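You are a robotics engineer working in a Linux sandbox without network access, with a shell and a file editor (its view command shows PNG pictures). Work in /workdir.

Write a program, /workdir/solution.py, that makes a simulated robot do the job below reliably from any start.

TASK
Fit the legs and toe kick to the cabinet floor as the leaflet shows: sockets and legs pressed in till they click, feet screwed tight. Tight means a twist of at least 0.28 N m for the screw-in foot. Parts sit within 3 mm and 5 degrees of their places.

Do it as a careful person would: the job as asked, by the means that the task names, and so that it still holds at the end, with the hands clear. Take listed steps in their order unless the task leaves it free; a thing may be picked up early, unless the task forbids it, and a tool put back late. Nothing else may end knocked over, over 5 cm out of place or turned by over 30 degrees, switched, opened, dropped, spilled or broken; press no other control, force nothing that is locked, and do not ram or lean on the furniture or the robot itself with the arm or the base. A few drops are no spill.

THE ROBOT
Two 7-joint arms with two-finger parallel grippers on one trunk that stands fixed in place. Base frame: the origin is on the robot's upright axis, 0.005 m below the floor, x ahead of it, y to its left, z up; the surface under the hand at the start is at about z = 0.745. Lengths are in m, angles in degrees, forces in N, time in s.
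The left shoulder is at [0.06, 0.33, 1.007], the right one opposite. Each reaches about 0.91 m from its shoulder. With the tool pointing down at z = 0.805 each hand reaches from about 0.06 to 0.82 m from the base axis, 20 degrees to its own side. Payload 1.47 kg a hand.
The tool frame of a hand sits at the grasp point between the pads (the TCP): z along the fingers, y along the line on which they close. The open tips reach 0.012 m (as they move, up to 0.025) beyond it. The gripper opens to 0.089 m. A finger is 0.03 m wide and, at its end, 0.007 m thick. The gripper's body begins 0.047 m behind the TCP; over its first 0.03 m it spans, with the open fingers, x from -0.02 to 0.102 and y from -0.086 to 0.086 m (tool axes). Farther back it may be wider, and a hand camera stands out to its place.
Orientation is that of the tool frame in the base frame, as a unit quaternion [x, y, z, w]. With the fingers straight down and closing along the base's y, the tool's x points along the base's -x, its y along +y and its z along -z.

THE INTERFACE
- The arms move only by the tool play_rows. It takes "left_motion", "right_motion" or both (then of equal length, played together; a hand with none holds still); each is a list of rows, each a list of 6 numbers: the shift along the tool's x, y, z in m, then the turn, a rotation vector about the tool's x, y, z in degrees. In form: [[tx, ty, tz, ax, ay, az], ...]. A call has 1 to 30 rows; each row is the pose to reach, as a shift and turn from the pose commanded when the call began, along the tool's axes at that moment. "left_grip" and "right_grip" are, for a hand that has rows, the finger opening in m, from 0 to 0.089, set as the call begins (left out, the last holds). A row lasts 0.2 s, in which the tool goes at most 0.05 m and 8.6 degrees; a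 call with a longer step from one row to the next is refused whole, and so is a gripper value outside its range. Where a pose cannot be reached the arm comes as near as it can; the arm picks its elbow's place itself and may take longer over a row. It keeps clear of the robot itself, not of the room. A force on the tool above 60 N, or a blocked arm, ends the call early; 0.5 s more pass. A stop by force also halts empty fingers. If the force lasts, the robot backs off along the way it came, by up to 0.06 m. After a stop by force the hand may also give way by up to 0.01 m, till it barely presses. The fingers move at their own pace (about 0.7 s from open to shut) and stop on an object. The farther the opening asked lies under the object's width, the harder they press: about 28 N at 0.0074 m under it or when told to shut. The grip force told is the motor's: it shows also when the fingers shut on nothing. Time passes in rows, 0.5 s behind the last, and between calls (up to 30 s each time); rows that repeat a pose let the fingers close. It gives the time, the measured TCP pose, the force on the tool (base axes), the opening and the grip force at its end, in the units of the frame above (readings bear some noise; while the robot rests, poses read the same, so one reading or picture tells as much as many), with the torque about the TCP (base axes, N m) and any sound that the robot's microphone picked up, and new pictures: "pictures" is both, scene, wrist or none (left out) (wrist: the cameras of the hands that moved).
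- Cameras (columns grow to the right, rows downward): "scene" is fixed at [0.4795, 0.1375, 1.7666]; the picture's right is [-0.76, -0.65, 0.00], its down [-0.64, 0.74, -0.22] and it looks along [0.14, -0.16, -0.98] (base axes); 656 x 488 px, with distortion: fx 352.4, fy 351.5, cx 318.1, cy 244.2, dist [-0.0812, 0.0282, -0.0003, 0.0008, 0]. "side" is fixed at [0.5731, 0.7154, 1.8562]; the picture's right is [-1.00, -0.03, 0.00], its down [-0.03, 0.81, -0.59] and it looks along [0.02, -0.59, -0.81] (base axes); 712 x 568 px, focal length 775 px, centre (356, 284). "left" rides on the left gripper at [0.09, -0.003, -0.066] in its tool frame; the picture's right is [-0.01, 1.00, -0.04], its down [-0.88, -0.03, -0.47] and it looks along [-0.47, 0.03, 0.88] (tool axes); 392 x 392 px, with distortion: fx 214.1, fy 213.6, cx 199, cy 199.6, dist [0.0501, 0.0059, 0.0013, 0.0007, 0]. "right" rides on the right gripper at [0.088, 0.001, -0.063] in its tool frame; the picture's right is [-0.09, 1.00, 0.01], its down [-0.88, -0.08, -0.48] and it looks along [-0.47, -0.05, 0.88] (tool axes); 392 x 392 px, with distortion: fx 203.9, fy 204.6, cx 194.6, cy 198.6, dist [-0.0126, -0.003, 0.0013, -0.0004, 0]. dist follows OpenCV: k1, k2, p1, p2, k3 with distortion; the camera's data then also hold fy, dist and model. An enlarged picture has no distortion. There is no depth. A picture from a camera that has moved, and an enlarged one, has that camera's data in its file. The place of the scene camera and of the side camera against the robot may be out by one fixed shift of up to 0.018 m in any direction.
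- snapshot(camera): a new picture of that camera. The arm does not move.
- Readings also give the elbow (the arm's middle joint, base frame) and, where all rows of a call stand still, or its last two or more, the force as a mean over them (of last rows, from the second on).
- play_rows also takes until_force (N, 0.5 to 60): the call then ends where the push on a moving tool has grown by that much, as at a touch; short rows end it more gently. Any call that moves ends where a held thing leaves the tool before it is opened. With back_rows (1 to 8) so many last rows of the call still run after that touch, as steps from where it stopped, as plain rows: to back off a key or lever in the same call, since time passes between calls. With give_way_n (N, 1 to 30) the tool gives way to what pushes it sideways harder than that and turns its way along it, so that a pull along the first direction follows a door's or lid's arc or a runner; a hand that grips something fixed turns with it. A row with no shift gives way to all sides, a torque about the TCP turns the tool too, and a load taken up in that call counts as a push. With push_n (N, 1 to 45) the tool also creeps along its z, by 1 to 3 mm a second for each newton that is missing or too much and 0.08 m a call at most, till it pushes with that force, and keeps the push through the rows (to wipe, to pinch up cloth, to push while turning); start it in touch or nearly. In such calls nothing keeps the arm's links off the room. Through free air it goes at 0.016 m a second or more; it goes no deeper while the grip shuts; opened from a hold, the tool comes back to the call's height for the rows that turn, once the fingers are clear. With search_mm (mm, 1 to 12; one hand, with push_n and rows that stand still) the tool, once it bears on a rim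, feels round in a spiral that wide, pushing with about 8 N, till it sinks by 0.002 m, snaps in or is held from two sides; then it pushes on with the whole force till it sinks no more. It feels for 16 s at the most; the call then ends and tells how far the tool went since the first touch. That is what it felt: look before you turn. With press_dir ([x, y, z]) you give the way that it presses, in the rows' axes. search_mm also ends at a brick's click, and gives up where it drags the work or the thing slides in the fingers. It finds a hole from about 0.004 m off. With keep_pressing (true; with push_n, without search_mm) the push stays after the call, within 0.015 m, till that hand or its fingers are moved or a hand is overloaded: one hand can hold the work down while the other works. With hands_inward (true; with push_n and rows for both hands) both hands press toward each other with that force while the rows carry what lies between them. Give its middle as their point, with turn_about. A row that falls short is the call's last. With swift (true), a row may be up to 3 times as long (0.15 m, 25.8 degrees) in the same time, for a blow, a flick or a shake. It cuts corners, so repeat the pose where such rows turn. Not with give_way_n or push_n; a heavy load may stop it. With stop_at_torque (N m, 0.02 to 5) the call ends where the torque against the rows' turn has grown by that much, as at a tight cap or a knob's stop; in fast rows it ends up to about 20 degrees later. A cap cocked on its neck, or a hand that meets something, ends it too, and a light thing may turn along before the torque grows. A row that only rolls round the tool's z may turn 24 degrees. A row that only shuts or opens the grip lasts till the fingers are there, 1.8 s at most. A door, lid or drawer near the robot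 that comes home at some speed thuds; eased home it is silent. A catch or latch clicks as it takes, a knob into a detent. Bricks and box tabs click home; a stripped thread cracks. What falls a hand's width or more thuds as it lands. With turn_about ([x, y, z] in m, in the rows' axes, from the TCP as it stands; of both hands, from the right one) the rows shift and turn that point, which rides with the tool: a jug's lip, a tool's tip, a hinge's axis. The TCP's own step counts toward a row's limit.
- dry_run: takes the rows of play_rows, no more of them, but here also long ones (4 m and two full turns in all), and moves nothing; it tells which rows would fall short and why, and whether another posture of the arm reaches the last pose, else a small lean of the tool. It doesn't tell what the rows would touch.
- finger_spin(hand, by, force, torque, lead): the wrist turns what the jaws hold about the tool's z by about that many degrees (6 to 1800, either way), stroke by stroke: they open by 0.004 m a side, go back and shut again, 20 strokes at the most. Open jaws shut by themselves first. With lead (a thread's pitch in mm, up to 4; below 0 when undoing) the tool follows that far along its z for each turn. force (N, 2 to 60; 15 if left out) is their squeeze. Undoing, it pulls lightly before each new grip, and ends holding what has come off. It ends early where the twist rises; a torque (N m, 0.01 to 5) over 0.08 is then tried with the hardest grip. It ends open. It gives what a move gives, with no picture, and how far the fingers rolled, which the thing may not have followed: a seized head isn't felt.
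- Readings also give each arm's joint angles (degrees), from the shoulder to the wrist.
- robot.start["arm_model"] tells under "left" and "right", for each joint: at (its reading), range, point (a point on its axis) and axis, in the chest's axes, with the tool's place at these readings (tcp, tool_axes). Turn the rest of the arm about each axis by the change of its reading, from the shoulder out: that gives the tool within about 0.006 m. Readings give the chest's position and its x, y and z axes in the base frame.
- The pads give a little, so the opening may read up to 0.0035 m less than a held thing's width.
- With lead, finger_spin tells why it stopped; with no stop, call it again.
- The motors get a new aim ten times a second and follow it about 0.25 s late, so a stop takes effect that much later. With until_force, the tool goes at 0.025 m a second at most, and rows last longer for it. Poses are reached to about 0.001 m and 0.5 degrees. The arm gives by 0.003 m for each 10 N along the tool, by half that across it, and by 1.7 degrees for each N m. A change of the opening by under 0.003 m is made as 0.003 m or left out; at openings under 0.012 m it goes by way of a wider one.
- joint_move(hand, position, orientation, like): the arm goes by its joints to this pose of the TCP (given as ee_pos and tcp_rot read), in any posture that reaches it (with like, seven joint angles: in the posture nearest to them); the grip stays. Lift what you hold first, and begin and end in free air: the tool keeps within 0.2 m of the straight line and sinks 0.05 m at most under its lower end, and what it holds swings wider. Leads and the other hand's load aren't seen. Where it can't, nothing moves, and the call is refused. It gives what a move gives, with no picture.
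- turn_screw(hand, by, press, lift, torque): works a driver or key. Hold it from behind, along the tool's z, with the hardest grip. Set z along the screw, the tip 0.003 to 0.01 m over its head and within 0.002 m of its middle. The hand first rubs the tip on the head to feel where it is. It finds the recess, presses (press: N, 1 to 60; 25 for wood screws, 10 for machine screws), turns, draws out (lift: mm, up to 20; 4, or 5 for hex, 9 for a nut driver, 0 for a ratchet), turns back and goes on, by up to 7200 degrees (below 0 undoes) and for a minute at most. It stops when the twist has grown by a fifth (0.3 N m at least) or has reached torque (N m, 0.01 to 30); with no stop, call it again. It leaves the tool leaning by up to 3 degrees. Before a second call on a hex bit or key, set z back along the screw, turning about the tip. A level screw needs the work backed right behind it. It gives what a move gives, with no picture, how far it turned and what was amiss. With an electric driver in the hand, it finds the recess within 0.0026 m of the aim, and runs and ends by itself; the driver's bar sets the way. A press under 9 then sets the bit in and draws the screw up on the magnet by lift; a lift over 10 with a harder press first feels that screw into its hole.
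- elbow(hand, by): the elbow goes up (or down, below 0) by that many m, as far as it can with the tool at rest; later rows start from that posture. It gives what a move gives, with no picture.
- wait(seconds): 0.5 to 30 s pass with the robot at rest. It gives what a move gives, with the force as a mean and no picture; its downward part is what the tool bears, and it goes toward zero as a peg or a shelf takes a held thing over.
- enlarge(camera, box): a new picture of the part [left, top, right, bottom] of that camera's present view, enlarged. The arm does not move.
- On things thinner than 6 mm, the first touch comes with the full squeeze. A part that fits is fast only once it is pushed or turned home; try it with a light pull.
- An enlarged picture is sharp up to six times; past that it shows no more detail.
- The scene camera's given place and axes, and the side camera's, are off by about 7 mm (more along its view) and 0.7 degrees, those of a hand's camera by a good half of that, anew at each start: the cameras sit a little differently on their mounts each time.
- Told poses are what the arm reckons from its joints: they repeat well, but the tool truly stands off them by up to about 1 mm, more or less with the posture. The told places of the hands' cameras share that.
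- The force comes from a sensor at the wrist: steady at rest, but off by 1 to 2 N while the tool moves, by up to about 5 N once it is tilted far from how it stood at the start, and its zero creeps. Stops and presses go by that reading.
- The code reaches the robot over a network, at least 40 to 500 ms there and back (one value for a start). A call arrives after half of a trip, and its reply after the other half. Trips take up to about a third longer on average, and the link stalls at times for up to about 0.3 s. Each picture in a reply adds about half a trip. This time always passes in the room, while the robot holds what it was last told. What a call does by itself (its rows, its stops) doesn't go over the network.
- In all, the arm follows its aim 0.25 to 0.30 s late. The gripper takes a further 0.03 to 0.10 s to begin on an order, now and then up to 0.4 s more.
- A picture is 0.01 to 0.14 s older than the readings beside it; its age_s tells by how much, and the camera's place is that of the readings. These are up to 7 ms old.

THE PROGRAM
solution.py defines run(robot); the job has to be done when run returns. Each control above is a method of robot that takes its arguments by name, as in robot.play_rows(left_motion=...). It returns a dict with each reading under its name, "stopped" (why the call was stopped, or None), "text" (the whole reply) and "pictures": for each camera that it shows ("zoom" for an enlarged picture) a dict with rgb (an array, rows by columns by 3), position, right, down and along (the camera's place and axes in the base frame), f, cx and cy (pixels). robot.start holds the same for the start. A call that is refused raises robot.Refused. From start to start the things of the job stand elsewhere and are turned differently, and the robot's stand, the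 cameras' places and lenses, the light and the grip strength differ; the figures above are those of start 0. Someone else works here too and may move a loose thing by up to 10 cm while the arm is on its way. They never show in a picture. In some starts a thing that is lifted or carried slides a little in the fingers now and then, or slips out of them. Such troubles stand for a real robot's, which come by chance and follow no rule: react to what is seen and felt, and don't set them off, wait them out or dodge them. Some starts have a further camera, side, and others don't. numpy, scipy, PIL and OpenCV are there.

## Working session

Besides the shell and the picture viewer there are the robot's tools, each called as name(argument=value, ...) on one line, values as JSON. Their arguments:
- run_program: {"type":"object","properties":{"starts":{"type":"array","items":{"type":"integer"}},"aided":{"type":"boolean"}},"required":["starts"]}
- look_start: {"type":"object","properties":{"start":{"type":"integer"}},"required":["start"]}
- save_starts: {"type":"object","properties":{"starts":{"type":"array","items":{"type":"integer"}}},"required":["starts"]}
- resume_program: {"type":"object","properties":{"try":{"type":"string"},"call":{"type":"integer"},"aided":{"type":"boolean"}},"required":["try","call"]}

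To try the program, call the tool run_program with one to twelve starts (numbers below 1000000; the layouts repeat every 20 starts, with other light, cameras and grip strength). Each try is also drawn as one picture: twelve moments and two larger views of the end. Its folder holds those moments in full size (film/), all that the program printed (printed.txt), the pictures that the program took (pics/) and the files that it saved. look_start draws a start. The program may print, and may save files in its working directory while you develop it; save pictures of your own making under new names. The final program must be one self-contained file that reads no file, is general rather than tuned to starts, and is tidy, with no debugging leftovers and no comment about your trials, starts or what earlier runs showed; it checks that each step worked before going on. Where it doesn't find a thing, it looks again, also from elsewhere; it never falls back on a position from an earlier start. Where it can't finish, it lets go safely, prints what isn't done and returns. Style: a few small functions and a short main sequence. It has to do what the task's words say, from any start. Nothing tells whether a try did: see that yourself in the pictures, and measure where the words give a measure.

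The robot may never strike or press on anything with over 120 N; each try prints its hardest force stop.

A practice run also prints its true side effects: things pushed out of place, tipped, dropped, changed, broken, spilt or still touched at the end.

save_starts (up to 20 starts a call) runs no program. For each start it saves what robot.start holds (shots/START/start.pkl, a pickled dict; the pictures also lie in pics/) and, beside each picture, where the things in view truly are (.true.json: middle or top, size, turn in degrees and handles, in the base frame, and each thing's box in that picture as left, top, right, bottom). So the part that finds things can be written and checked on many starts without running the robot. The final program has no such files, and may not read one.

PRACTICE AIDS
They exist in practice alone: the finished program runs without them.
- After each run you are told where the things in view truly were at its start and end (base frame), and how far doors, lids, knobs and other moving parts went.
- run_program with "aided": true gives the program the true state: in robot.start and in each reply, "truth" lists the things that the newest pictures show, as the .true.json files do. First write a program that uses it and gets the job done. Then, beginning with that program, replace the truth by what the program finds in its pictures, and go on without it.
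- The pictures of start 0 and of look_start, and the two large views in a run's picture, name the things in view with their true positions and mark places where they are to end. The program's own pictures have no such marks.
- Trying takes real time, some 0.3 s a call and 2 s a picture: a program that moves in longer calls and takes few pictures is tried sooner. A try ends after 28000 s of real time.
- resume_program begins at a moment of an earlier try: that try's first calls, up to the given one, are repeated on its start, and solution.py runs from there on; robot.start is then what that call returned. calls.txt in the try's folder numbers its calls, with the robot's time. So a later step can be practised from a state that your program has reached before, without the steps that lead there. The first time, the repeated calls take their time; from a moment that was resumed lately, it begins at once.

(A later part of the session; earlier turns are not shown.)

```bash
cd /workdir && wc -l src/*.py && cat src/g_job.py
```

```text
  182 src/a_geometry.py
  131 src/b_vision.py
   71 src/c_parts.py
  152 src/d_arm.py
  162 src/e_find.py
  202 src/f_bench.py
  348 src/g_job.py
 1248 total


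# ---------------------------------------------------------------- the steps

TABLE_HEIGHT = 0.745  # roughly; the panel's holes tell it exactly
PITCH = 0.004
TIGHT = 0.6  # N m
ROUNDS, MOVES = 12, 50  # how often to look round anew, and the moves in one round, at most


class Fitter:
    def __init__(self, robot):
        self.arms = [Arm(robot, side) for side in ("right", "left")]
        self.bench, self.surveys = Bench(shift(0.45, 0, TABLE_HEIGHT + PANEL_THICKNESS), 1), 0

    @property
    def out(self):
        return [arm for arm in self.arms if not arm.parked]

    def travel(self, arm, pose):
        """With the other arm out of the way, rise as far as needed, swing over and come down to the pose."""
        for other in self.out:
            if other is not arm:
                self.park(other)
        arm.parked = False
        self.move_over(arm, pose)

    def park(self, arm):
        self.move_over(arm, shift(*arm.shoulder + [0.24, 0.23 * arm.outward, 0.05]) @ turn(z=45 * arm.outward) @ turn(x=180))
        arm.parked = True

    def move_over(self, arm, pose):
        chart = self.bench.chart(0.015)
        points = np.vstack([thing.points for thing in (hand(np.eye(4), arm.opening), arm.load) if thing])
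        for level in self.bench.table + np.arange(0.06, 0.36, 0.02):
            start, end = (shift(z=max(level - tool[2, 3], 0)) @ tool for tool in (arm.pose, pose))
            path = np.linspace(arm.solve([start], arm["joint angles"])[0][0], arm.solve([end])[0][0], 40)
            if self.bench.clearance(chart, arm, path, points).min() > 0.015:
                break
        tools = arm.forward(path)[0]
        if level > arm.pose[2, 3] + 0.002:
            arm.glide(tools[0])
        # Only short swings are sure to follow the path that was checked.
        for index in np.linspace(0, len(path) - 1, int(np.ptp(path[:, :6], axis=0).max() / 55) + 2, dtype=int)[1:]:
            arm.swing(tools[index], path[index])
        if level > pose[2, 3]:
            arm.glide(pose)

    def look_at(self, arm, target, *stance):
        """The view of the target from that stance, in a list that is empty if the arm cannot get there."""
        try:
            self.travel(arm, arm.aim(target, *stance))
        except arm.robot.Refused:
            return []
        return [arm.look()]

    def look_around(self, arm):
        """Views of this arm's side of the table, from other places each time."""
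        stances = (0.2, 0.08, 0, 28), (0.2, 0.33, 0, 28), (0.05, 0.4, 70, 10), (-0.05, 0.27, -100, 10), (0, 0, -55, 30)
        middle = self.bench.panel.middle + turn(z=137 * self.surveys)[:3, 0] * 0.02 * min(self.surveys, 3)
        return [view for x, y, roll, lean in stances
                for view in self.look_at(arm, middle + [x, y * arm.outward, 0], 0.35, roll * arm.outward, lean)]

    def calibrate_cameras(self):
        """Find the bare panel and calibrate both hand cameras on it. Returns the views taken."""
        level = self.bench.panel.pose[2, 3]
        tries = (find_panel(view, level) for x, y in product((0.45, 0.6, 0.3), (0, 0.15, -0.15))
                 for view in self.look_at(self.arms[y > 0], np.array([x, y, level]), 0.4))
        guess = next(filter(None, tries), None)
        if not guess:
            raise Setback("the panel is not to be seen")
        self.bench, sessions = Bench(*guess), []
        for arm in self.arms:
            sessions.append(self.look_around(arm))
            for distance, roll, lean in (0.27, -120, 0), (0.24, -30, 35), (0.24, 55, 35), (0.27, 120, 0):
                sessions[-1] += self.look_at(arm, guess[0][:3, 3], distance, roll * arm.outward, lean)
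        pose, scale, corrections = calibrate(sessions, *guess)
        for arm, views, arm.correction in zip(self.arms, sessions, corrections):
            for view in views:
                view.pose = view.pose @ arm.correction
        self.bench = Bench(pose, scale)
        return sum(sessions, [])

    def survey(self):
        views = sum(map(self.look_around, self.arms), []) if self.surveys else self.calibrate_cameras()
        self.surveys += 1
        self.bench.survey(views)
        for part in self.bench.loose:
            if part.kind == "leg" and 30 < part.tilt < 150:
                self.find_open_end(part)

    def find_open_end(self, leg):
        """Look at one end of a lying leg, and turn its model round if that is the other end."""
        arm = min(self.arms, key=lambda arm: length(leg.middle - arm.shoulder))
        tools = np.array([about(leg.middle, leg.pose[:3, 1] * tilt) @ arm.aim(leg.middle, 0.25, roll)
                          for tilt in (-40, 40) for roll in range(-150, 151, 30)])
        sight = np.linspace(leg.middle + 0.02 * UP, (tools @ arm.mount)[:, :3, 3] - 0.08 * UP, 30)
        hidden = (self.bench.chart(0.018, leg)[cell_of(sight)] > sight[..., 2]).any(axis=0)
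        costs = np.minimum(self.bench.costs(arm, tools, arm.opening), 1e3) + 500 * hidden
        self.travel(arm, tools[np.argmin(costs + length(tools[:, :3] @ [0, 0, -0.25, 1] - arm.shoulder))])
        view = arm.look(leg.middle)
        seen = fit([view], [replace(leg, solids=leg.solids[:1])], [0.004, 0.004, 0, 0, 0, 4])[0]
        if shows_bore(view, seen) != ((view.eye - leg.middle) @ leg.pose[:3, 2] > 0):
            leg.pose = reversed_leg(leg).pose

    def pick(self, arm, tool, part):
        bench, rules = self.bench, KINDS[part.kind]
        arm.grip(bench.opening(part.kind))
        self.travel(arm, shift(z=HOVER) @ tool)
        rocking = 2 * (8 < part.tilt % 90 < 82)
        seen, share = fit([arm.look()], [part], [0.005, 0.005, 0.0002, rocking, rocking, 4], above=nest_level(part),
                          others=[other for other in bench.loose + bench.fitted if other is not part],
                          reaches=(0.009, 0.006, 0.004, 0.002))
        if share < 0.4:
            raise Setback(f"the {part.kind} is not where it was")
        tool = bench.tool_for(seen, inverse(part.pose) @ tool)
        arm.glide(shift(z=0.04) @ tool)
        # A finger that lands on a parts board tries again closer to the part.
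        for aside in 0, 0.004, -0.004, 0.007, -0.007:
            if aside:
                arm.rise(0.025 - gap)
                arm.glide(shift(z=0.025) @ tool @ shift(y=aside))
            gap = arm.lower(tool @ shift(y=aside), 6, 0.004)
            print("   down", aside, round(gap * 1e3, 1), arm["moment"] @ tool[:3, :3])
            if gap < rules.spare:
                break
        else:
            raise Setback(f"the fingers do not get down to the {part.kind}")
        if gap > 0.0015:
            arm.rise(0.001)
        arm.grip(0)
        arm.load = between_fingers(seen.at(inverse(arm.pose) @ seen.pose))
        self.check_grip(arm)
        bench.loose.remove(part)
        arm.rise(0.03)
        self.check_grip(arm)

    def check_grip(self, arm):
        if abs(arm.opening - KINDS[arm.load.kind].width * self.bench.scale) > 0.006:
            raise Setback(f"the {arm.load.kind} is not properly in the hand")

    def track_load(self, arm, view):
        across = arm.pose[:3, 1]
        held, share = fit([view], [arm.held], [0.002, 0.0002, 0, 0.1, 0.2, 1.5], np.c_[np.cross(across, UP), across, UP],
                          reaches=(0.005, 0.003, 0.002, 0.001), either=True)
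        if share < 0.3:
            raise Setback(f"the {held.kind} has twisted in the hand")
        arm.held = held

    def gauge(self, arm, goal):
        """Touch the load down beside its seat, to feel how far it has slid in the fingers."""
        rim = shift(z=KINDS[arm.load.kind].entry * self.bench.scale) @ goal @ shift(y=0.008)
        self.travel(arm, shift(z=0.02) @ rim)
        slid = arm.lower(shift(z=-0.006) @ rim, 4) - 0.006
        self.check_grip(arm)
        print("   gauge", round(slid * 1e3, 1), arm["ft_force"])
        if slid < -0.005:
            raise Setback("the seat is not where it was")
        arm.held = arm.held.at(shift(z=-slid) @ arm.held.pose)

    def insert(self, arm, tool, seat):
        """Line the held part up by eye and lower it into its seat; if it lands on the rim, try beside."""
        bench, kind = self.bench, arm.load.kind
        entry = KINDS[kind].entry * bench.scale
        for x, y in (0, 0), (1, 0), (-1, 0), (0, 0), (0, 1), (0, -1), (2, 0), (-2, 0):
            if x == y == 0:
                self.gauge(arm, tool_to_put(arm.load, bench.home(kind, seat), tool))
            arm.glide(shift(z=entry + 0.015) @ tool_to_put(arm.load, bench.home(kind, seat), tool), 0.01)
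            view = arm.look()
            self.track_load(arm, view)
            bench.track_panel([view], others=[arm.held])
            goal = tool_to_put(arm.load, bench.home(kind, seat), tool)
            goal[:3, 3] += 0.001 * (x * np.cross(UP, goal[:3, 1]) + y * goal[:3, 1])
            arm.glide(shift(z=entry + 0.006) @ goal, 0.01)
            arm.glide(shift(z=entry + 0.003) @ goal)
            gap = arm.lower(goal, 11)
            self.check_grip(arm)
            print("   gap", kind, seat, ((arm.pose - goal)[:3, 3] * 1e3).round(1))
            if gap < KINDS[kind].lodged * bench.scale:
                bench.seated[kind, seat] = gap
                return self.release(arm)
        raise Setback(f"the {kind} does not go into its seat")

    def put_down(self, arm, tool, part):
        goal = tool_to_put(arm.load, part, tool)
        self.travel(arm, shift(z=0.03) @ goal)
        arm.lower(shift(z=-0.003) @ goal, 4, 0.003)
        self.check_grip(arm)
        self.bench.loose.append(part)
        self.release(arm)
        arm.rise(HOVER)

    def release(self, arm):
        arm.grip(self.bench.opening(arm.load.kind))
        arm.load = None

    def reach_over(self, part, tip_height, opening, headings):
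        """Bring a hand straight over a seated part, with the tips at this height on it. Returns the arm."""
        bench = self.bench

        def tool(heading):
            return part.pose @ shift(z=tip_height + fingertip(max(opening - 0.013, 0))) @ turn(z=heading) @ turn(x=180)

        tools = [tool(heading) for heading in headings]
        choices = [(cost + length(as_row(inverse(arm.pose) @ pose) * [300, 300, 300, 0.5, 0.5, 0.5]), arm, pose)
                   for arm in self.arms for pose, cost in zip(tools, bench.costs(arm, shift(z=0.03) @ tools, opening))]
        _, arm, pose = min(choices, key=itemgetter(0))
        row = as_row(inverse(arm.pose) @ pose)
        if opening and length(row[:2]) < 0.005 and length(row[3:]) < 10:
            arm.glide(pose)
            return arm
        for other in self.out:
            other.rise(0.045)
        arm.grip(opening)
        self.travel(arm, shift(z=0.04) @ pose)
        before = bench.panel.pose
        bench.track_panel([arm.look()])
        pose = bench.panel.pose @ inverse(before) @ pose
        arm.glide(shift(z=0.025 if opening else 0.006) @ pose)
        if arm.lower(pose, 4, 0.003) > 0.005:
            raise Setback(f"the {part.kind} stands too high in its seat")
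        return arm

    def press_home(self, part):
        """Push until the part clicks: a socket held by its cup, a leg under the closed fingertips."""
        scale = self.bench.scale
        if part.kind == "socket":
            arm = self.reach_over(part, 0.009 * scale, self.bench.opening("socket"), (0, 180))
            arm.grip(0)
        else:
            arm = self.reach_over(part, 0.078 * scale, 0, ROUND)
        for force in (44, 53):
            arm.press(force)
            if any(other.clicked for other in self.arms):
                break
        if part.kind == "socket":
            arm.grip(self.bench.opening("socket"))
        arm.rise(0.04)
        if not any(other.clicked for other in self.arms):
            raise Setback(f"the {part.kind} did not click")

    def screw_tight(self, seat):
        """Run the foot down its thread, then tighten it while pressing, so that the panel does not turn along."""
        bench, place, opening = self.bench, ("foot", seat), self.bench.opening("foot")
        arm = self.reach_over(bench.home(*place, bench.seated[place]), 0.024 * bench.scale, opening, ROUND)
        degree = np.array([0, 0, PITCH * bench.scale / 360, 0, 0, 1])
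        for _ in range(6):
            arm.regrip(opening, -160 - arm.roll)
            stopped = arm.play(np.outer(np.arange(1, 31) * 10.5, degree), stop_at_torque=0.12)
            bench.seated[place] = max(bench.seated[place] - (arm.roll + 160) * degree[2], 0)
            print("   stroke", round(arm.roll), round(bench.seated[place] * 1e3, 1), arm["moment"][2], arm.opening)
            if stopped:
                break
        if arm.roll > 90:
            arm.regrip(opening, -90)
        arm.play(np.zeros((4, 6)), push_n=20, keep_pressing=True)
        for _ in range(24):
            arm.play(np.outer([1.5, 2.5, 2.5], degree), push_n=20, keep_pressing=True)
            torque = arm["moment"][2]
            print("   tighten", torque, arm["ft_force"])
            if torque > TIGHT:
                break
        arm.grip(opening)
        arm.rise(0.04)
        if torque <= TIGHT or bench.seated[place] > 0.003:
            raise Setback("the foot is not screwed down tight")

    def move_next(self, kind):
        """Bring a part into a free seat, or to where it can be taken better."""
        bench = self.bench
        pick, place, seat = bench.next_move(self.arms, kind)
        for arm in self.arms:
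            arm.clicked = False
        try:
            self.pick(pick.arm, pick.tool, pick.part)
            if seat is None:
                self.put_down(place.arm, place.tool, place.part)
            else:
                self.insert(place.arm, place.tool, seat)
        except (Setback, pick.arm.robot.Refused):
            if pick.part in bench.loose:
                bench.failed.append(pick.tool)
            elif pick.arm.holds:
                bench.failed.append(place.tool)
                self.put_down(pick.arm, pick.tool, pick.part)
            raise
        if seat is None and kind != "leg":
            self.survey()

    def fit_all(self):
        bench = self.bench
        for _ in range(MOVES):
            for kind, seat in bench.seated.keys() - bench.fast:
                if kind == "foot":
                    self.screw_tight(seat)
                elif kind != "toe kick":
                    self.press_home(bench.home(kind, seat))
                bench.seated[kind, seat] = 0
                bench.fast.add((kind, seat))
            if bench.unfinished():
                self.move_next(bench.unfinished()[0][0])

    def let_go(self):
        """Lower whatever a hand still holds until it bears, release it and withdraw."""
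        for arm in self.out:
            if arm.holds:
                arm.lower(shift(z=self.bench.table - arm.held.bottom) @ arm.pose, 4, 0.005)
            arm.load = None
            arm.grip(min(arm.opening + 0.013, OPEN))
            arm.rise(HOVER)
            arm.grip(OPEN)

    def stand_clear(self):
        for arm in self.out:
            self.park(arm)


def between_fingers(part):
    """A part's pose in the tool frame once the pads have centred it and turned it flat between them."""
    axis = part.pose[:3, 1 if part.kind == "toe kick" else 2]
    wanted = axis * ([0, 1, 0] if part.kind == "toe kick" else [1, 0, 1])
    twist = np.degrees(np.cross(axis, wanted / length(wanted)))
    return part.at(shift(y=-part.middle[1]) @ about(part.middle, twist) @ part.pose)


def tool_to_put(load, part, like):
    """The tool pose that puts the load at the part's pose; of equal ones, that which is turned most like `like`."""
    spins = KINDS[part.kind].spins
    tools = [part.pose @ turn(z=spin) @ inverse(load.pose) for spin in (spins if len(spins) <= 2 else range(360))]
    return max(tools, key=lambda tool: np.sum(tool[:3, :3] * like[:3, :3]))


def attempt(robot, *steps):
    try:
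        for step in steps:
            step()
    except (Setback, robot.Refused) as trouble:
        print("Setback:", trouble)


def run(robot):
    fitter = Fitter(robot)
    for _ in range(ROUNDS):
        if fitter.bench.unfinished():
            attempt(robot, fitter.let_go, fitter.survey, fitter.fit_all)
    attempt(robot, fitter.let_go, fitter.stand_clear)
    left = [f"{kind} {seat + 1}" for kind, seat in fitter.bench.unfinished()]
    print("Not done: " + ", ".join(left) if left else "All parts are fitted.")
```

```bash
cd /workdir && cat src/f_bench.py src/d_arm.py
```

```text
# ---------------------------------------------------------------- what is where, and how to get at it

HOVER = 0.06
Option = namedtuple("Option", "cost arm tool part")


class Bench:
    """What is known of the table: the panel, the parts in their seats, the loose parts and the leaflet."""

    def __init__(self, pose, scale):
        self.panel, self.scale = model("panel", scale, pose), scale
        self.seated = {}  # (kind, seat number): how far that part still is above home
        self.fast = set()
        self.loose, self.leaflet, self.free = [], np.zeros(GRID.shape[:2]), []
        self.failed = []  # tool poses at which something went wrong

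    @property
    def table(self):
        return self.panel.pose[2, 3] - PANEL_THICKNESS * self.scale

    @property
    def boards(self):
        return self.table + BOARD_THICKNESS * self.scale

    @property
    def fitted(self):
        return [self.home(*place, gap) for place, gap in self.seated.items()]

    def home(self, kind, seat, gap=0.0):
        spot = SEATS[:2].mean(axis=0) if kind == "toe kick" else SEATS[seat]
        return model(kind, self.scale, self.panel.pose @ shift(*(spot + KINDS[kind].home * UP) * self.scale + gap * UP))

    def unfinished(self):
        places = [(kind, seat) for kind in KINDS for seat in range(1 if kind == "toe kick" else len(SEATS))]
        return [place for place in places if place not in self.fast]

    def free_seats(self, kind):
        return [seat for other, seat in self.unfinished() if other == kind and (kind, seat) not in self.seated]

    def ground(self, spot):
        return self.panel.pose[2, 3] if self.panel.covers(spot) else self.table

    def opening(self, kind):
        return KINDS[kind].width * self.scale + 0.013

    def track_panel(self, views, reaches=(0.005, 0.003, 0.002, 0.001), others=()):
        panel, share = fit(views, [self.panel, *self.fitted], [0.002, 0.002, 0, 0, 0, 0.7], others=others,
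                           above=self.panel.pose[2, 3] - 0.001, reaches=reaches)
        if share < 0.35:
            raise Setback("the panel is not where it was")
        self.panel = panel

    def survey(self, views):
        """Find the panel, the leaflet, the bare table and the loose parts."""
        self.panel = find_white(views, self.panel, range(-30, 31, 2))
        self.track_panel(best_views(views, self.panel.middle), (0.008, 0.005, 0.003))
        wide = sheets(views, self.panel)
        behind = wide & (GRID[..., 0] > self.panel.middle[0] + 0.1)
        self.leaflet = behind * np.minimum(0.02 + 0.8 * CELL * np.cumsum(behind, axis=0), 0.15)
        bare = ndimage.gaussian_filter(from_above(views, "table", self.table), 2) > 0.35
        self.free = GRID[ndimage.distance_transform_edt(bare) * CELL > 0.06]
        self.loose, self.found = [], []
        if self.missing("toe kick"):
            self.take_in([find_toe_kick(views, self.scale, self.boards)])
        self.find_small_parts(views, cv2.dilate(np.uint8(wide), disc(0.01)))
        self.search_seats(views)

    def missing(self, kind):
        return len(self.free_seats(kind)) > sum(part.kind == kind for part in self.loose)

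    def take_in(self, matches, known=()):
        """Count the best matches among the loose parts, as long as such parts are missing."""
        self.found += matches
        for part, share in sorted(matches, key=itemgetter(1), reverse=True):
            taken = any(thing.covers(part.middle, 0.008) for thing in known) or any(
                other.distance(part.middle[None]) < 0.008 for other in self.loose)
            if share > 0.33 and self.missing(part.kind) and not taken:
                self.loose.append(squared_up(part))

    def find_small_parts(self, views, barred):
        known, matches = self.fitted + self.loose, []
        for spot in blobs(from_above(views, "grey", self.table + 0.031 * self.scale, known), 0.15):
            if not barred[cell_of(spot)] and not any(thing.covers(spot, 0.004) for thing in known):
                matches.append(identify(views, spot, self.scale, self.ground(spot), known))
                if matches[-1][1] < 0.6:
                    matches.append(identify(views, spot, self.scale, self.ground(spot) + 0.02, known))
        self.take_in(matches, known)

    def search_seats(self, views):
        """A part that slipped from the hand may have fallen into a seat or onto its rim."""
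        kind = self.unfinished()[0][0]
        if not self.missing(kind):
            return
        rules, matches = KINDS[kind], []
        for seat, gap, rocking in product(self.free_seats(kind), (rules.lodged - 0.004, 0.002, rules.entry), (0, 2)):
            home = self.home(kind, seat)
            part, share = fit(best_views(views, home.middle, 6), [home.at(shift(z=gap) @ home.pose)],
                              [0.003, 0.003, 0.003, rocking, rocking, 2], others=self.fitted, above=self.boards - 0.005)
            matches.append((part, share - 0.02 * rocking, seat, (part.pose - home.pose)[:3, 3]))
        part, share, seat, offset = max(matches, key=itemgetter(1))
        if share > 0.33 and part.tilt < 4 and length(offset[:2]) < 0.002 and offset[2] < rules.lodged * self.scale:
            self.seated[kind, seat] = offset[2]
        else:
            self.take_in([(part, share)])

    def chart(self, margin, without=None):
        """The height of the highest thing within the margin of each cell."""
        heights = self.table + self.leaflet
        for thing in [self.panel, *self.fitted, *self.loose]:
            for solid in thing.solids if thing is not without else ():
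                corners, footprint = apply(thing.pose, solid.corners), np.zeros(heights.shape)
                cv2.fillConvexPoly(footprint, cv2.convexHull(np.int32(cell_of(corners)[::-1]).T), corners[:, 2].max())
                heights = np.maximum(heights, footprint)
        return cv2.dilate(heights, disc(margin))

    def clearance(self, chart, arm, joints, points):
        """For each row of joint angles, how high the wrist and these points of the tool stay above all things."""
        tools, wrists, _ = arm.forward(joints)
        body = np.hstack([points @ tools[:, :3, :3].transpose(0, 2, 1) + tools[:, None, :3, 3],
                          wrists[:, None] + rod(0.06, (-0.055, 0)).points])
        heights = chart[cell_of(body)]
        bulky = np.r_[points[:, 2] < -0.045, np.ones(body.shape[1] - len(points), bool)]
        heights[:, bulky] = np.maximum(heights[:, bulky], self.boards) + 0.005
        return (body[..., 2] - heights).min(axis=1)

    def costs(self, arm, tools, opening, without=None):
        """How awkward each tool pose is; infinite where it is out of reach or the hand would hit something."""
        tools = np.array(tools)
        joints, reached = arm.solve(tools)
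        above, reached_above = arm.solve(shift(z=HOVER) @ tools, joints)
        tight, roomy = (self.clearance(self.chart(margin, without), arm, joints, hand(np.eye(4), opening).points) > 0
                        for margin in (0.003, 0.012))
        slack = np.minimum(joints - arm.limits[0], arm.limits[1] - joints)
        costs = np.degrees(np.arccos(np.clip(-tools[:, 2, 2], -1, 1))) ** 2 / 40 + 40 * ~roomy
        costs += np.maximum(20 - slack, 0).sum(axis=1) + np.abs(above - joints).max(axis=1) / 2
        costs += sum(150 * (length((tools - tool)[:, :3, 3]) < 0.015) * (length((tools - tool)[:, :3, 0]) < 0.4)
                     for tool in self.failed)
        return np.where(reached & reached_above & tight, costs + np.abs(joints[:, 6]) / 20, np.inf)

    def tool_for(self, part, grasp):
        """The tool pose for a grasp, moved up if the fingertips would touch the ground."""
        tool = part.pose @ grasp
        tips = hand(tool, self.opening(part.kind))
        missing = max(self.ground(part.middle), part.bottom) + 0.004 - replace(tips, solids=tips.solids[:8]).bottom
        upward = tool[2, :3] * [1, 0, 1]
        return tool @ shift(*upward * max(missing, 0) / (upward @ upward))

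    def options(self, arms, part, without):
        """The best way to hold the part at its pose, for each arm and grasp that can."""
        ways, best = [], {}
        for (number, (grasp, cost)), spin in product(enumerate(grasps(part.kind, self.scale)), KINDS[part.kind].spins):
            exact = part.pose @ turn(z=spin) @ grasp
            if angle(exact[:3, 2], -UP) < 66:
                tool = self.tool_for(part, turn(z=spin) @ grasp)
                if tool[2, 3] - exact[2, 3] < 0.0145:
                    ways.append((number, cost + 150 * abs(tool[2, 1]), tool))
        for arm in arms if ways else ():
            costs = self.costs(arm, [tool for *_, tool in ways], self.opening(part.kind), without)
            for (number, extra, tool), cost in zip(ways, costs + 30 * length(part.middle - arm.shoulder) + 8 * arm.parked):
                if cost + extra < best.get((arm, number), [np.inf])[0]:
                    best[arm, number] = Option(cost + extra, arm, tool, part)
        return best

    def stops(self, part):
        """Poses in which the part can be put down to take it anew, on the bare table or on the panel."""
        spots = [self.free[length(self.free - wish).argmin()]
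                 for wish in (part.middle[:2], (0.55, -0.35), (0.55, 0.35)) if len(self.free)]
        spots += [*apply(self.panel.pose, np.outer([-0.02, 0.08, -0.075], [0, self.scale, 0]))[:, :2]]
        chart = self.chart(0.006, part)
        for spot, tilt in product(spots, STOPS[part.kind]):
            for heading in range(0, 360, 30 if max(tilt) % 180 or part.kind == "socket" else 360):
                placed = resting(part.at(self.panel.pose @ turn(z=heading) @ turn(*tilt)), spot, self.ground(spot))
                if placed.tilt < part.tilt + 15 and chart[cell_of(placed.points)].max() < placed.bottom + 0.001:
                    yield placed

    def route(self, arms, part):
        """The cost and the first (pick, place) of the best way to a free seat, and the seat if it gets there."""
        def moves(picks, places):
            return [(pick.cost + place.cost + 100 * length(pick.part.middle - place.part.middle), pick, place)
                    for key, pick in picks.items() if (place := places.get(key))]

        picks = self.options(arms, part, part)
        seats = {seat: self.options(arms, self.home(part.kind, seat), part) for seat in self.free_seats(part.kind)}
        routes = [(*move, seat) for seat, places in seats.items() for move in moves(picks, places)]
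        for stop in self.stops(part) if picks and not routes else ():
            holds = self.options(arms, stop, part)
            # With no way on from there either, it is progress to have the part more upright, or off the panel.
            onward = min((cost for places in seats.values() for cost, *_ in moves(holds, places)),
                         default=2000 + 20 * stop.tilt + 300 * self.panel.covers(stop.middle))
            routes += [(cost + onward, *move, None) for cost, *move in moves(picks, holds)]
        return min(routes, key=itemgetter(0), default=None)

    def next_move(self, arms, kind):
        """What lies on the panel goes first. Of the legs, the awkward ones go while there is most room."""
        parts = [part for part in self.loose if part.kind == kind]
        for group in [part for part in parts if self.panel.covers(part.middle)], parts:
            routes = list(filter(None, (self.route(arms, part) for part in group)))
            if routes:
                return (max if kind == "leg" else min)(routes, key=itemgetter(0))[1:]
        raise Setback(f"no {kind} found that can be brought to a free seat")


# ---------------------------------------------------------------- one arm

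JOINT_STIFFNESS = np.array([1500, 1500, 1000, 1000, 1000, 800, 800])  # N m per radian


class Arm:
    def __init__(self, robot, side):
        self.robot, self.side, self.reading = robot, side, robot.start
        model = {name: np.array(value) for name, value in robot.start["arm_model"][side].items()}
        chest = frame(robot.start["chest position"], np.transpose(robot.start["chest axes"]))
        self.zero, self.tool = model["at"], chest @ frame(model["tcp"], model["tool_axes"].T)
        self.pivots, self.axes = apply(chest, model["point"]), model["axis"] @ chest[:3, :3].T
        self.limits = model["range"].T + [[8], [-8]]
        self.limits[:, 3] = 38, 155  # the elbow is neither stretched nor folded
        self.shoulder, self.outward = self.pivots[0], np.sign(self.pivots[0, 1])
        self.camera = View(robot.start["pictures"][side])
        self.mount = inverse(self.pose) @ self.camera.pose
        self.correction, self.load, self.clicked, self.parked = np.eye(4), None, False, False

    def __getitem__(self, name):
        return np.array(self.reading[f"{self.side}_{name}"], float)

    @property
    def pose(self):
        return frame(self["ee_pos"], Rotation.from_quat(self["tcp_rot"]).as_matrix())

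    @property
    def opening(self):
        return float(self["grip_width"])

    @property
    def holds(self):
        return self.load is not None and self.opening > 0.008

    @property
    def held(self):
        """The load in the base frame."""
        return self.load.at(self.pose @ self.load.pose)

    @held.setter
    def held(self, part):
        self.load = part.at(inverse(self.pose) @ part.pose)

    def forward(self, joints):
        """Tool poses, wrist positions and Jacobians for rows of joint angles."""
        poses, pivots, axes = np.tile(np.eye(4), (len(joints), 1, 1)), [], []
        for pivot, axis, change in zip(self.pivots, self.axes, np.radians(joints - self.zero).T):
            pivots.append(poses[:, :3, :3] @ pivot + poses[:, :3, 3])
            axes.append(poses[:, :3, :3] @ axis)
            turns = Rotation.from_rotvec(np.outer(change, axis)).as_matrix()
            poses = poses @ frame(pivot - turns @ pivot, turns)
        poses = poses @ self.tool
        rates = np.concatenate([np.cross(axes, poses[:, :3, 3] - pivots), axes], axis=2)
        return poses, pivots[5], rates.transpose(1, 2, 0)

    def solve(self, poses, like=None):
        """Joint angles, elbow up, that come nearest to the poses, and which of the poses they reach."""
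        poses, weights = np.array(poses), np.array([1, 1, 1, 0.3, 0.3, 0.3])
        joints = np.zeros((len(poses), 7)) + ([0, 0, 0, 90, 0, 70, 0] if like is None else like)
        if like is None:
            joints[:, 0] = self.bearing(poses[:, :3, 3] - 0.25 * poses[:, :3, 2]) * self.axes[0, 2]
            tools, _, rates = self.forward(joints)
            turns = Rotation.from_matrix(poses[:, :3, :3] @ tools[:, :3, :3].transpose(0, 2, 1)).as_quat()
            joints[:, 6] = 2 * np.degrees(np.arctan2((turns[:, :3] * rates[:, 3:, 6]).sum(axis=1), turns[:, 3]))
        for _ in range(30):
            tools, _, rates = self.forward(joints)
            turns = Rotation.from_matrix(poses[:, :3, :3] @ tools[:, :3, :3].transpose(0, 2, 1)).as_rotvec()
            misses = np.c_[poses[:, :3, 3] - tools[:, :3, 3], turns] * weights
            rates = rates * weights[:, None]
            pull = np.einsum("nij,ni->nj", rates, misses)
            held = ((joints <= self.limits[0]) & (pull < 0)) | ((joints >= self.limits[1]) & (pull > 0))
            held[:, 2], held[:, 6] = True, False
            damping = np.eye(7) * np.where(held, 1e3, 3e-4)[:, None]
            steps = np.degrees(np.linalg.solve(rates.transpose(0, 2, 1) @ rates + damping, pull[..., None])[..., 0])
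            joints = joints + steps * 25 / np.maximum(np.abs(steps).max(axis=1, keepdims=True), 25)
            joints[:, :6], joints[:, 6] = np.clip(joints, *self.limits)[:, :6], (joints[:, 6] + 180) % 360 - 180
        return joints, (length(misses) < 5e-4) & (np.abs(joints[:, 6]) < self.limits[1, 6])

    def bearing(self, points):
        offsets = points - self.shoulder
        return np.degrees(np.arctan2(offsets[..., 1], offsets[..., 0]))

    def aim(self, target, distance, roll=0, lean=28):
        """The tool pose whose camera looks at the target; without roll, the camera is on the far side."""
        tool = turn(z=self.bearing(target) + roll) @ turn(x=180) @ turn(y=lean)
        return shift(*(target - apply(tool @ self.mount, distance * UP))) @ tool

    def call(self, control, **arguments):
        self.reading = getattr(self.robot, control)(**arguments)
        self.clicked |= any(sound in str(self.reading.get("heard")) for sound in ("snap", "click"))
        if self.reading["stopped"] and not arguments.keys() & {"until_force", "stop_at_torque", "push_n"}:
            raise Setback(self.reading["stopped"])
        return self.reading["stopped"]

    def play(self, rows, grip=None, **options):
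        options[f"{self.side}_motion"] = np.array(rows, float).tolist()
        if grip is not None:
            options[f"{self.side}_grip"] = float(grip)
        return self.call("play_rows", **options)

    def grip(self, opening):
        self.play([np.zeros(6)], opening)

    def glide(self, pose, step=0.03, **options):
        """Go straight to the pose."""
        row = as_row(inverse(self.pose) @ pose)
        count = min(int(max(length(row[:3]) / step, length(row[3:]) / 8)) + 1, 29)
        stopped = self.play(np.outer(np.r_[1:count + 1, count] / count, row), **options)
        if not stopped and length((pose - self.pose)[:3, 3]) > 0.005:
            raise Setback("a pose is out of reach")

    def lower(self, pose, force, step=0.002):
        """Go down to the pose, or until something bears that force. Returns the height left."""
        self.glide(pose, step, until_force=force)
        return self.pose[2, 3] - pose[2, 3]

    def rise(self, height):
        self.play(np.outer(np.linspace(0, height, int(height / 0.016) + 2)[1:], np.r_[self.pose[2, :3], 0, 0, 0]))

    def swing(self, pose, joints):
        """Go to the pose by the joints, through free air."""
        self.call("joint_move", hand=self.side, position=pose[:3, 3].tolist(), like=joints.tolist(),
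                  orientation=Rotation.from_matrix(pose[:3, :3]).as_quat().tolist())

    def look(self, detail=None):
        """The hand camera's view: whole, or enlarged round a point."""
        fingers = Thing("fingers", hand(self.pose, self.opening).solids[:10], self.pose)
        if detail is None:
            return View(self.robot.snapshot(camera=self.side)["pictures"][self.side], self.correction, fingers)
        pixel = np.clip(self.camera.project(detail, self.pose @ self.mount), 55, self.camera.size - 55).astype(int)
        reply = self.robot.enlarge(camera=self.side, box=np.r_[pixel - 55, pixel + 55].tolist())
        return View(reply["pictures"]["zoom"], self.correction, fingers)

    @property
    def roll(self):
        """The last joint's angle, counted about the tool's z."""
        return self["joint angles"][6] * np.sign(self.axes[6] @ self.tool[:3, 2])

    def regrip(self, opening, roll):
        self.grip(opening)
        count = int(abs(roll) / 23) + 1
        self.play(np.outer(np.arange(1, count + 1) / count, [0, 0, 0, 0, 0, roll]))
        self.grip(0)

    def press(self, force):
        """Push straight down. The aim leads the way the arm gives, so that the work is not shoved aside."""
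        axes = self.pose[:3, :3]
        rates = axes.T @ self.forward(self["joint angles"][None])[2][0, :3]
        give = rates / JOINT_STIFFNESS @ rates.T + np.diag([1.5e-4, 1.5e-4, 3e-4])
        self.play(np.outer(np.arange(3, force + 27, 3), np.r_[give @ -axes[2], 0, 0, 0]), until_force=force)
```

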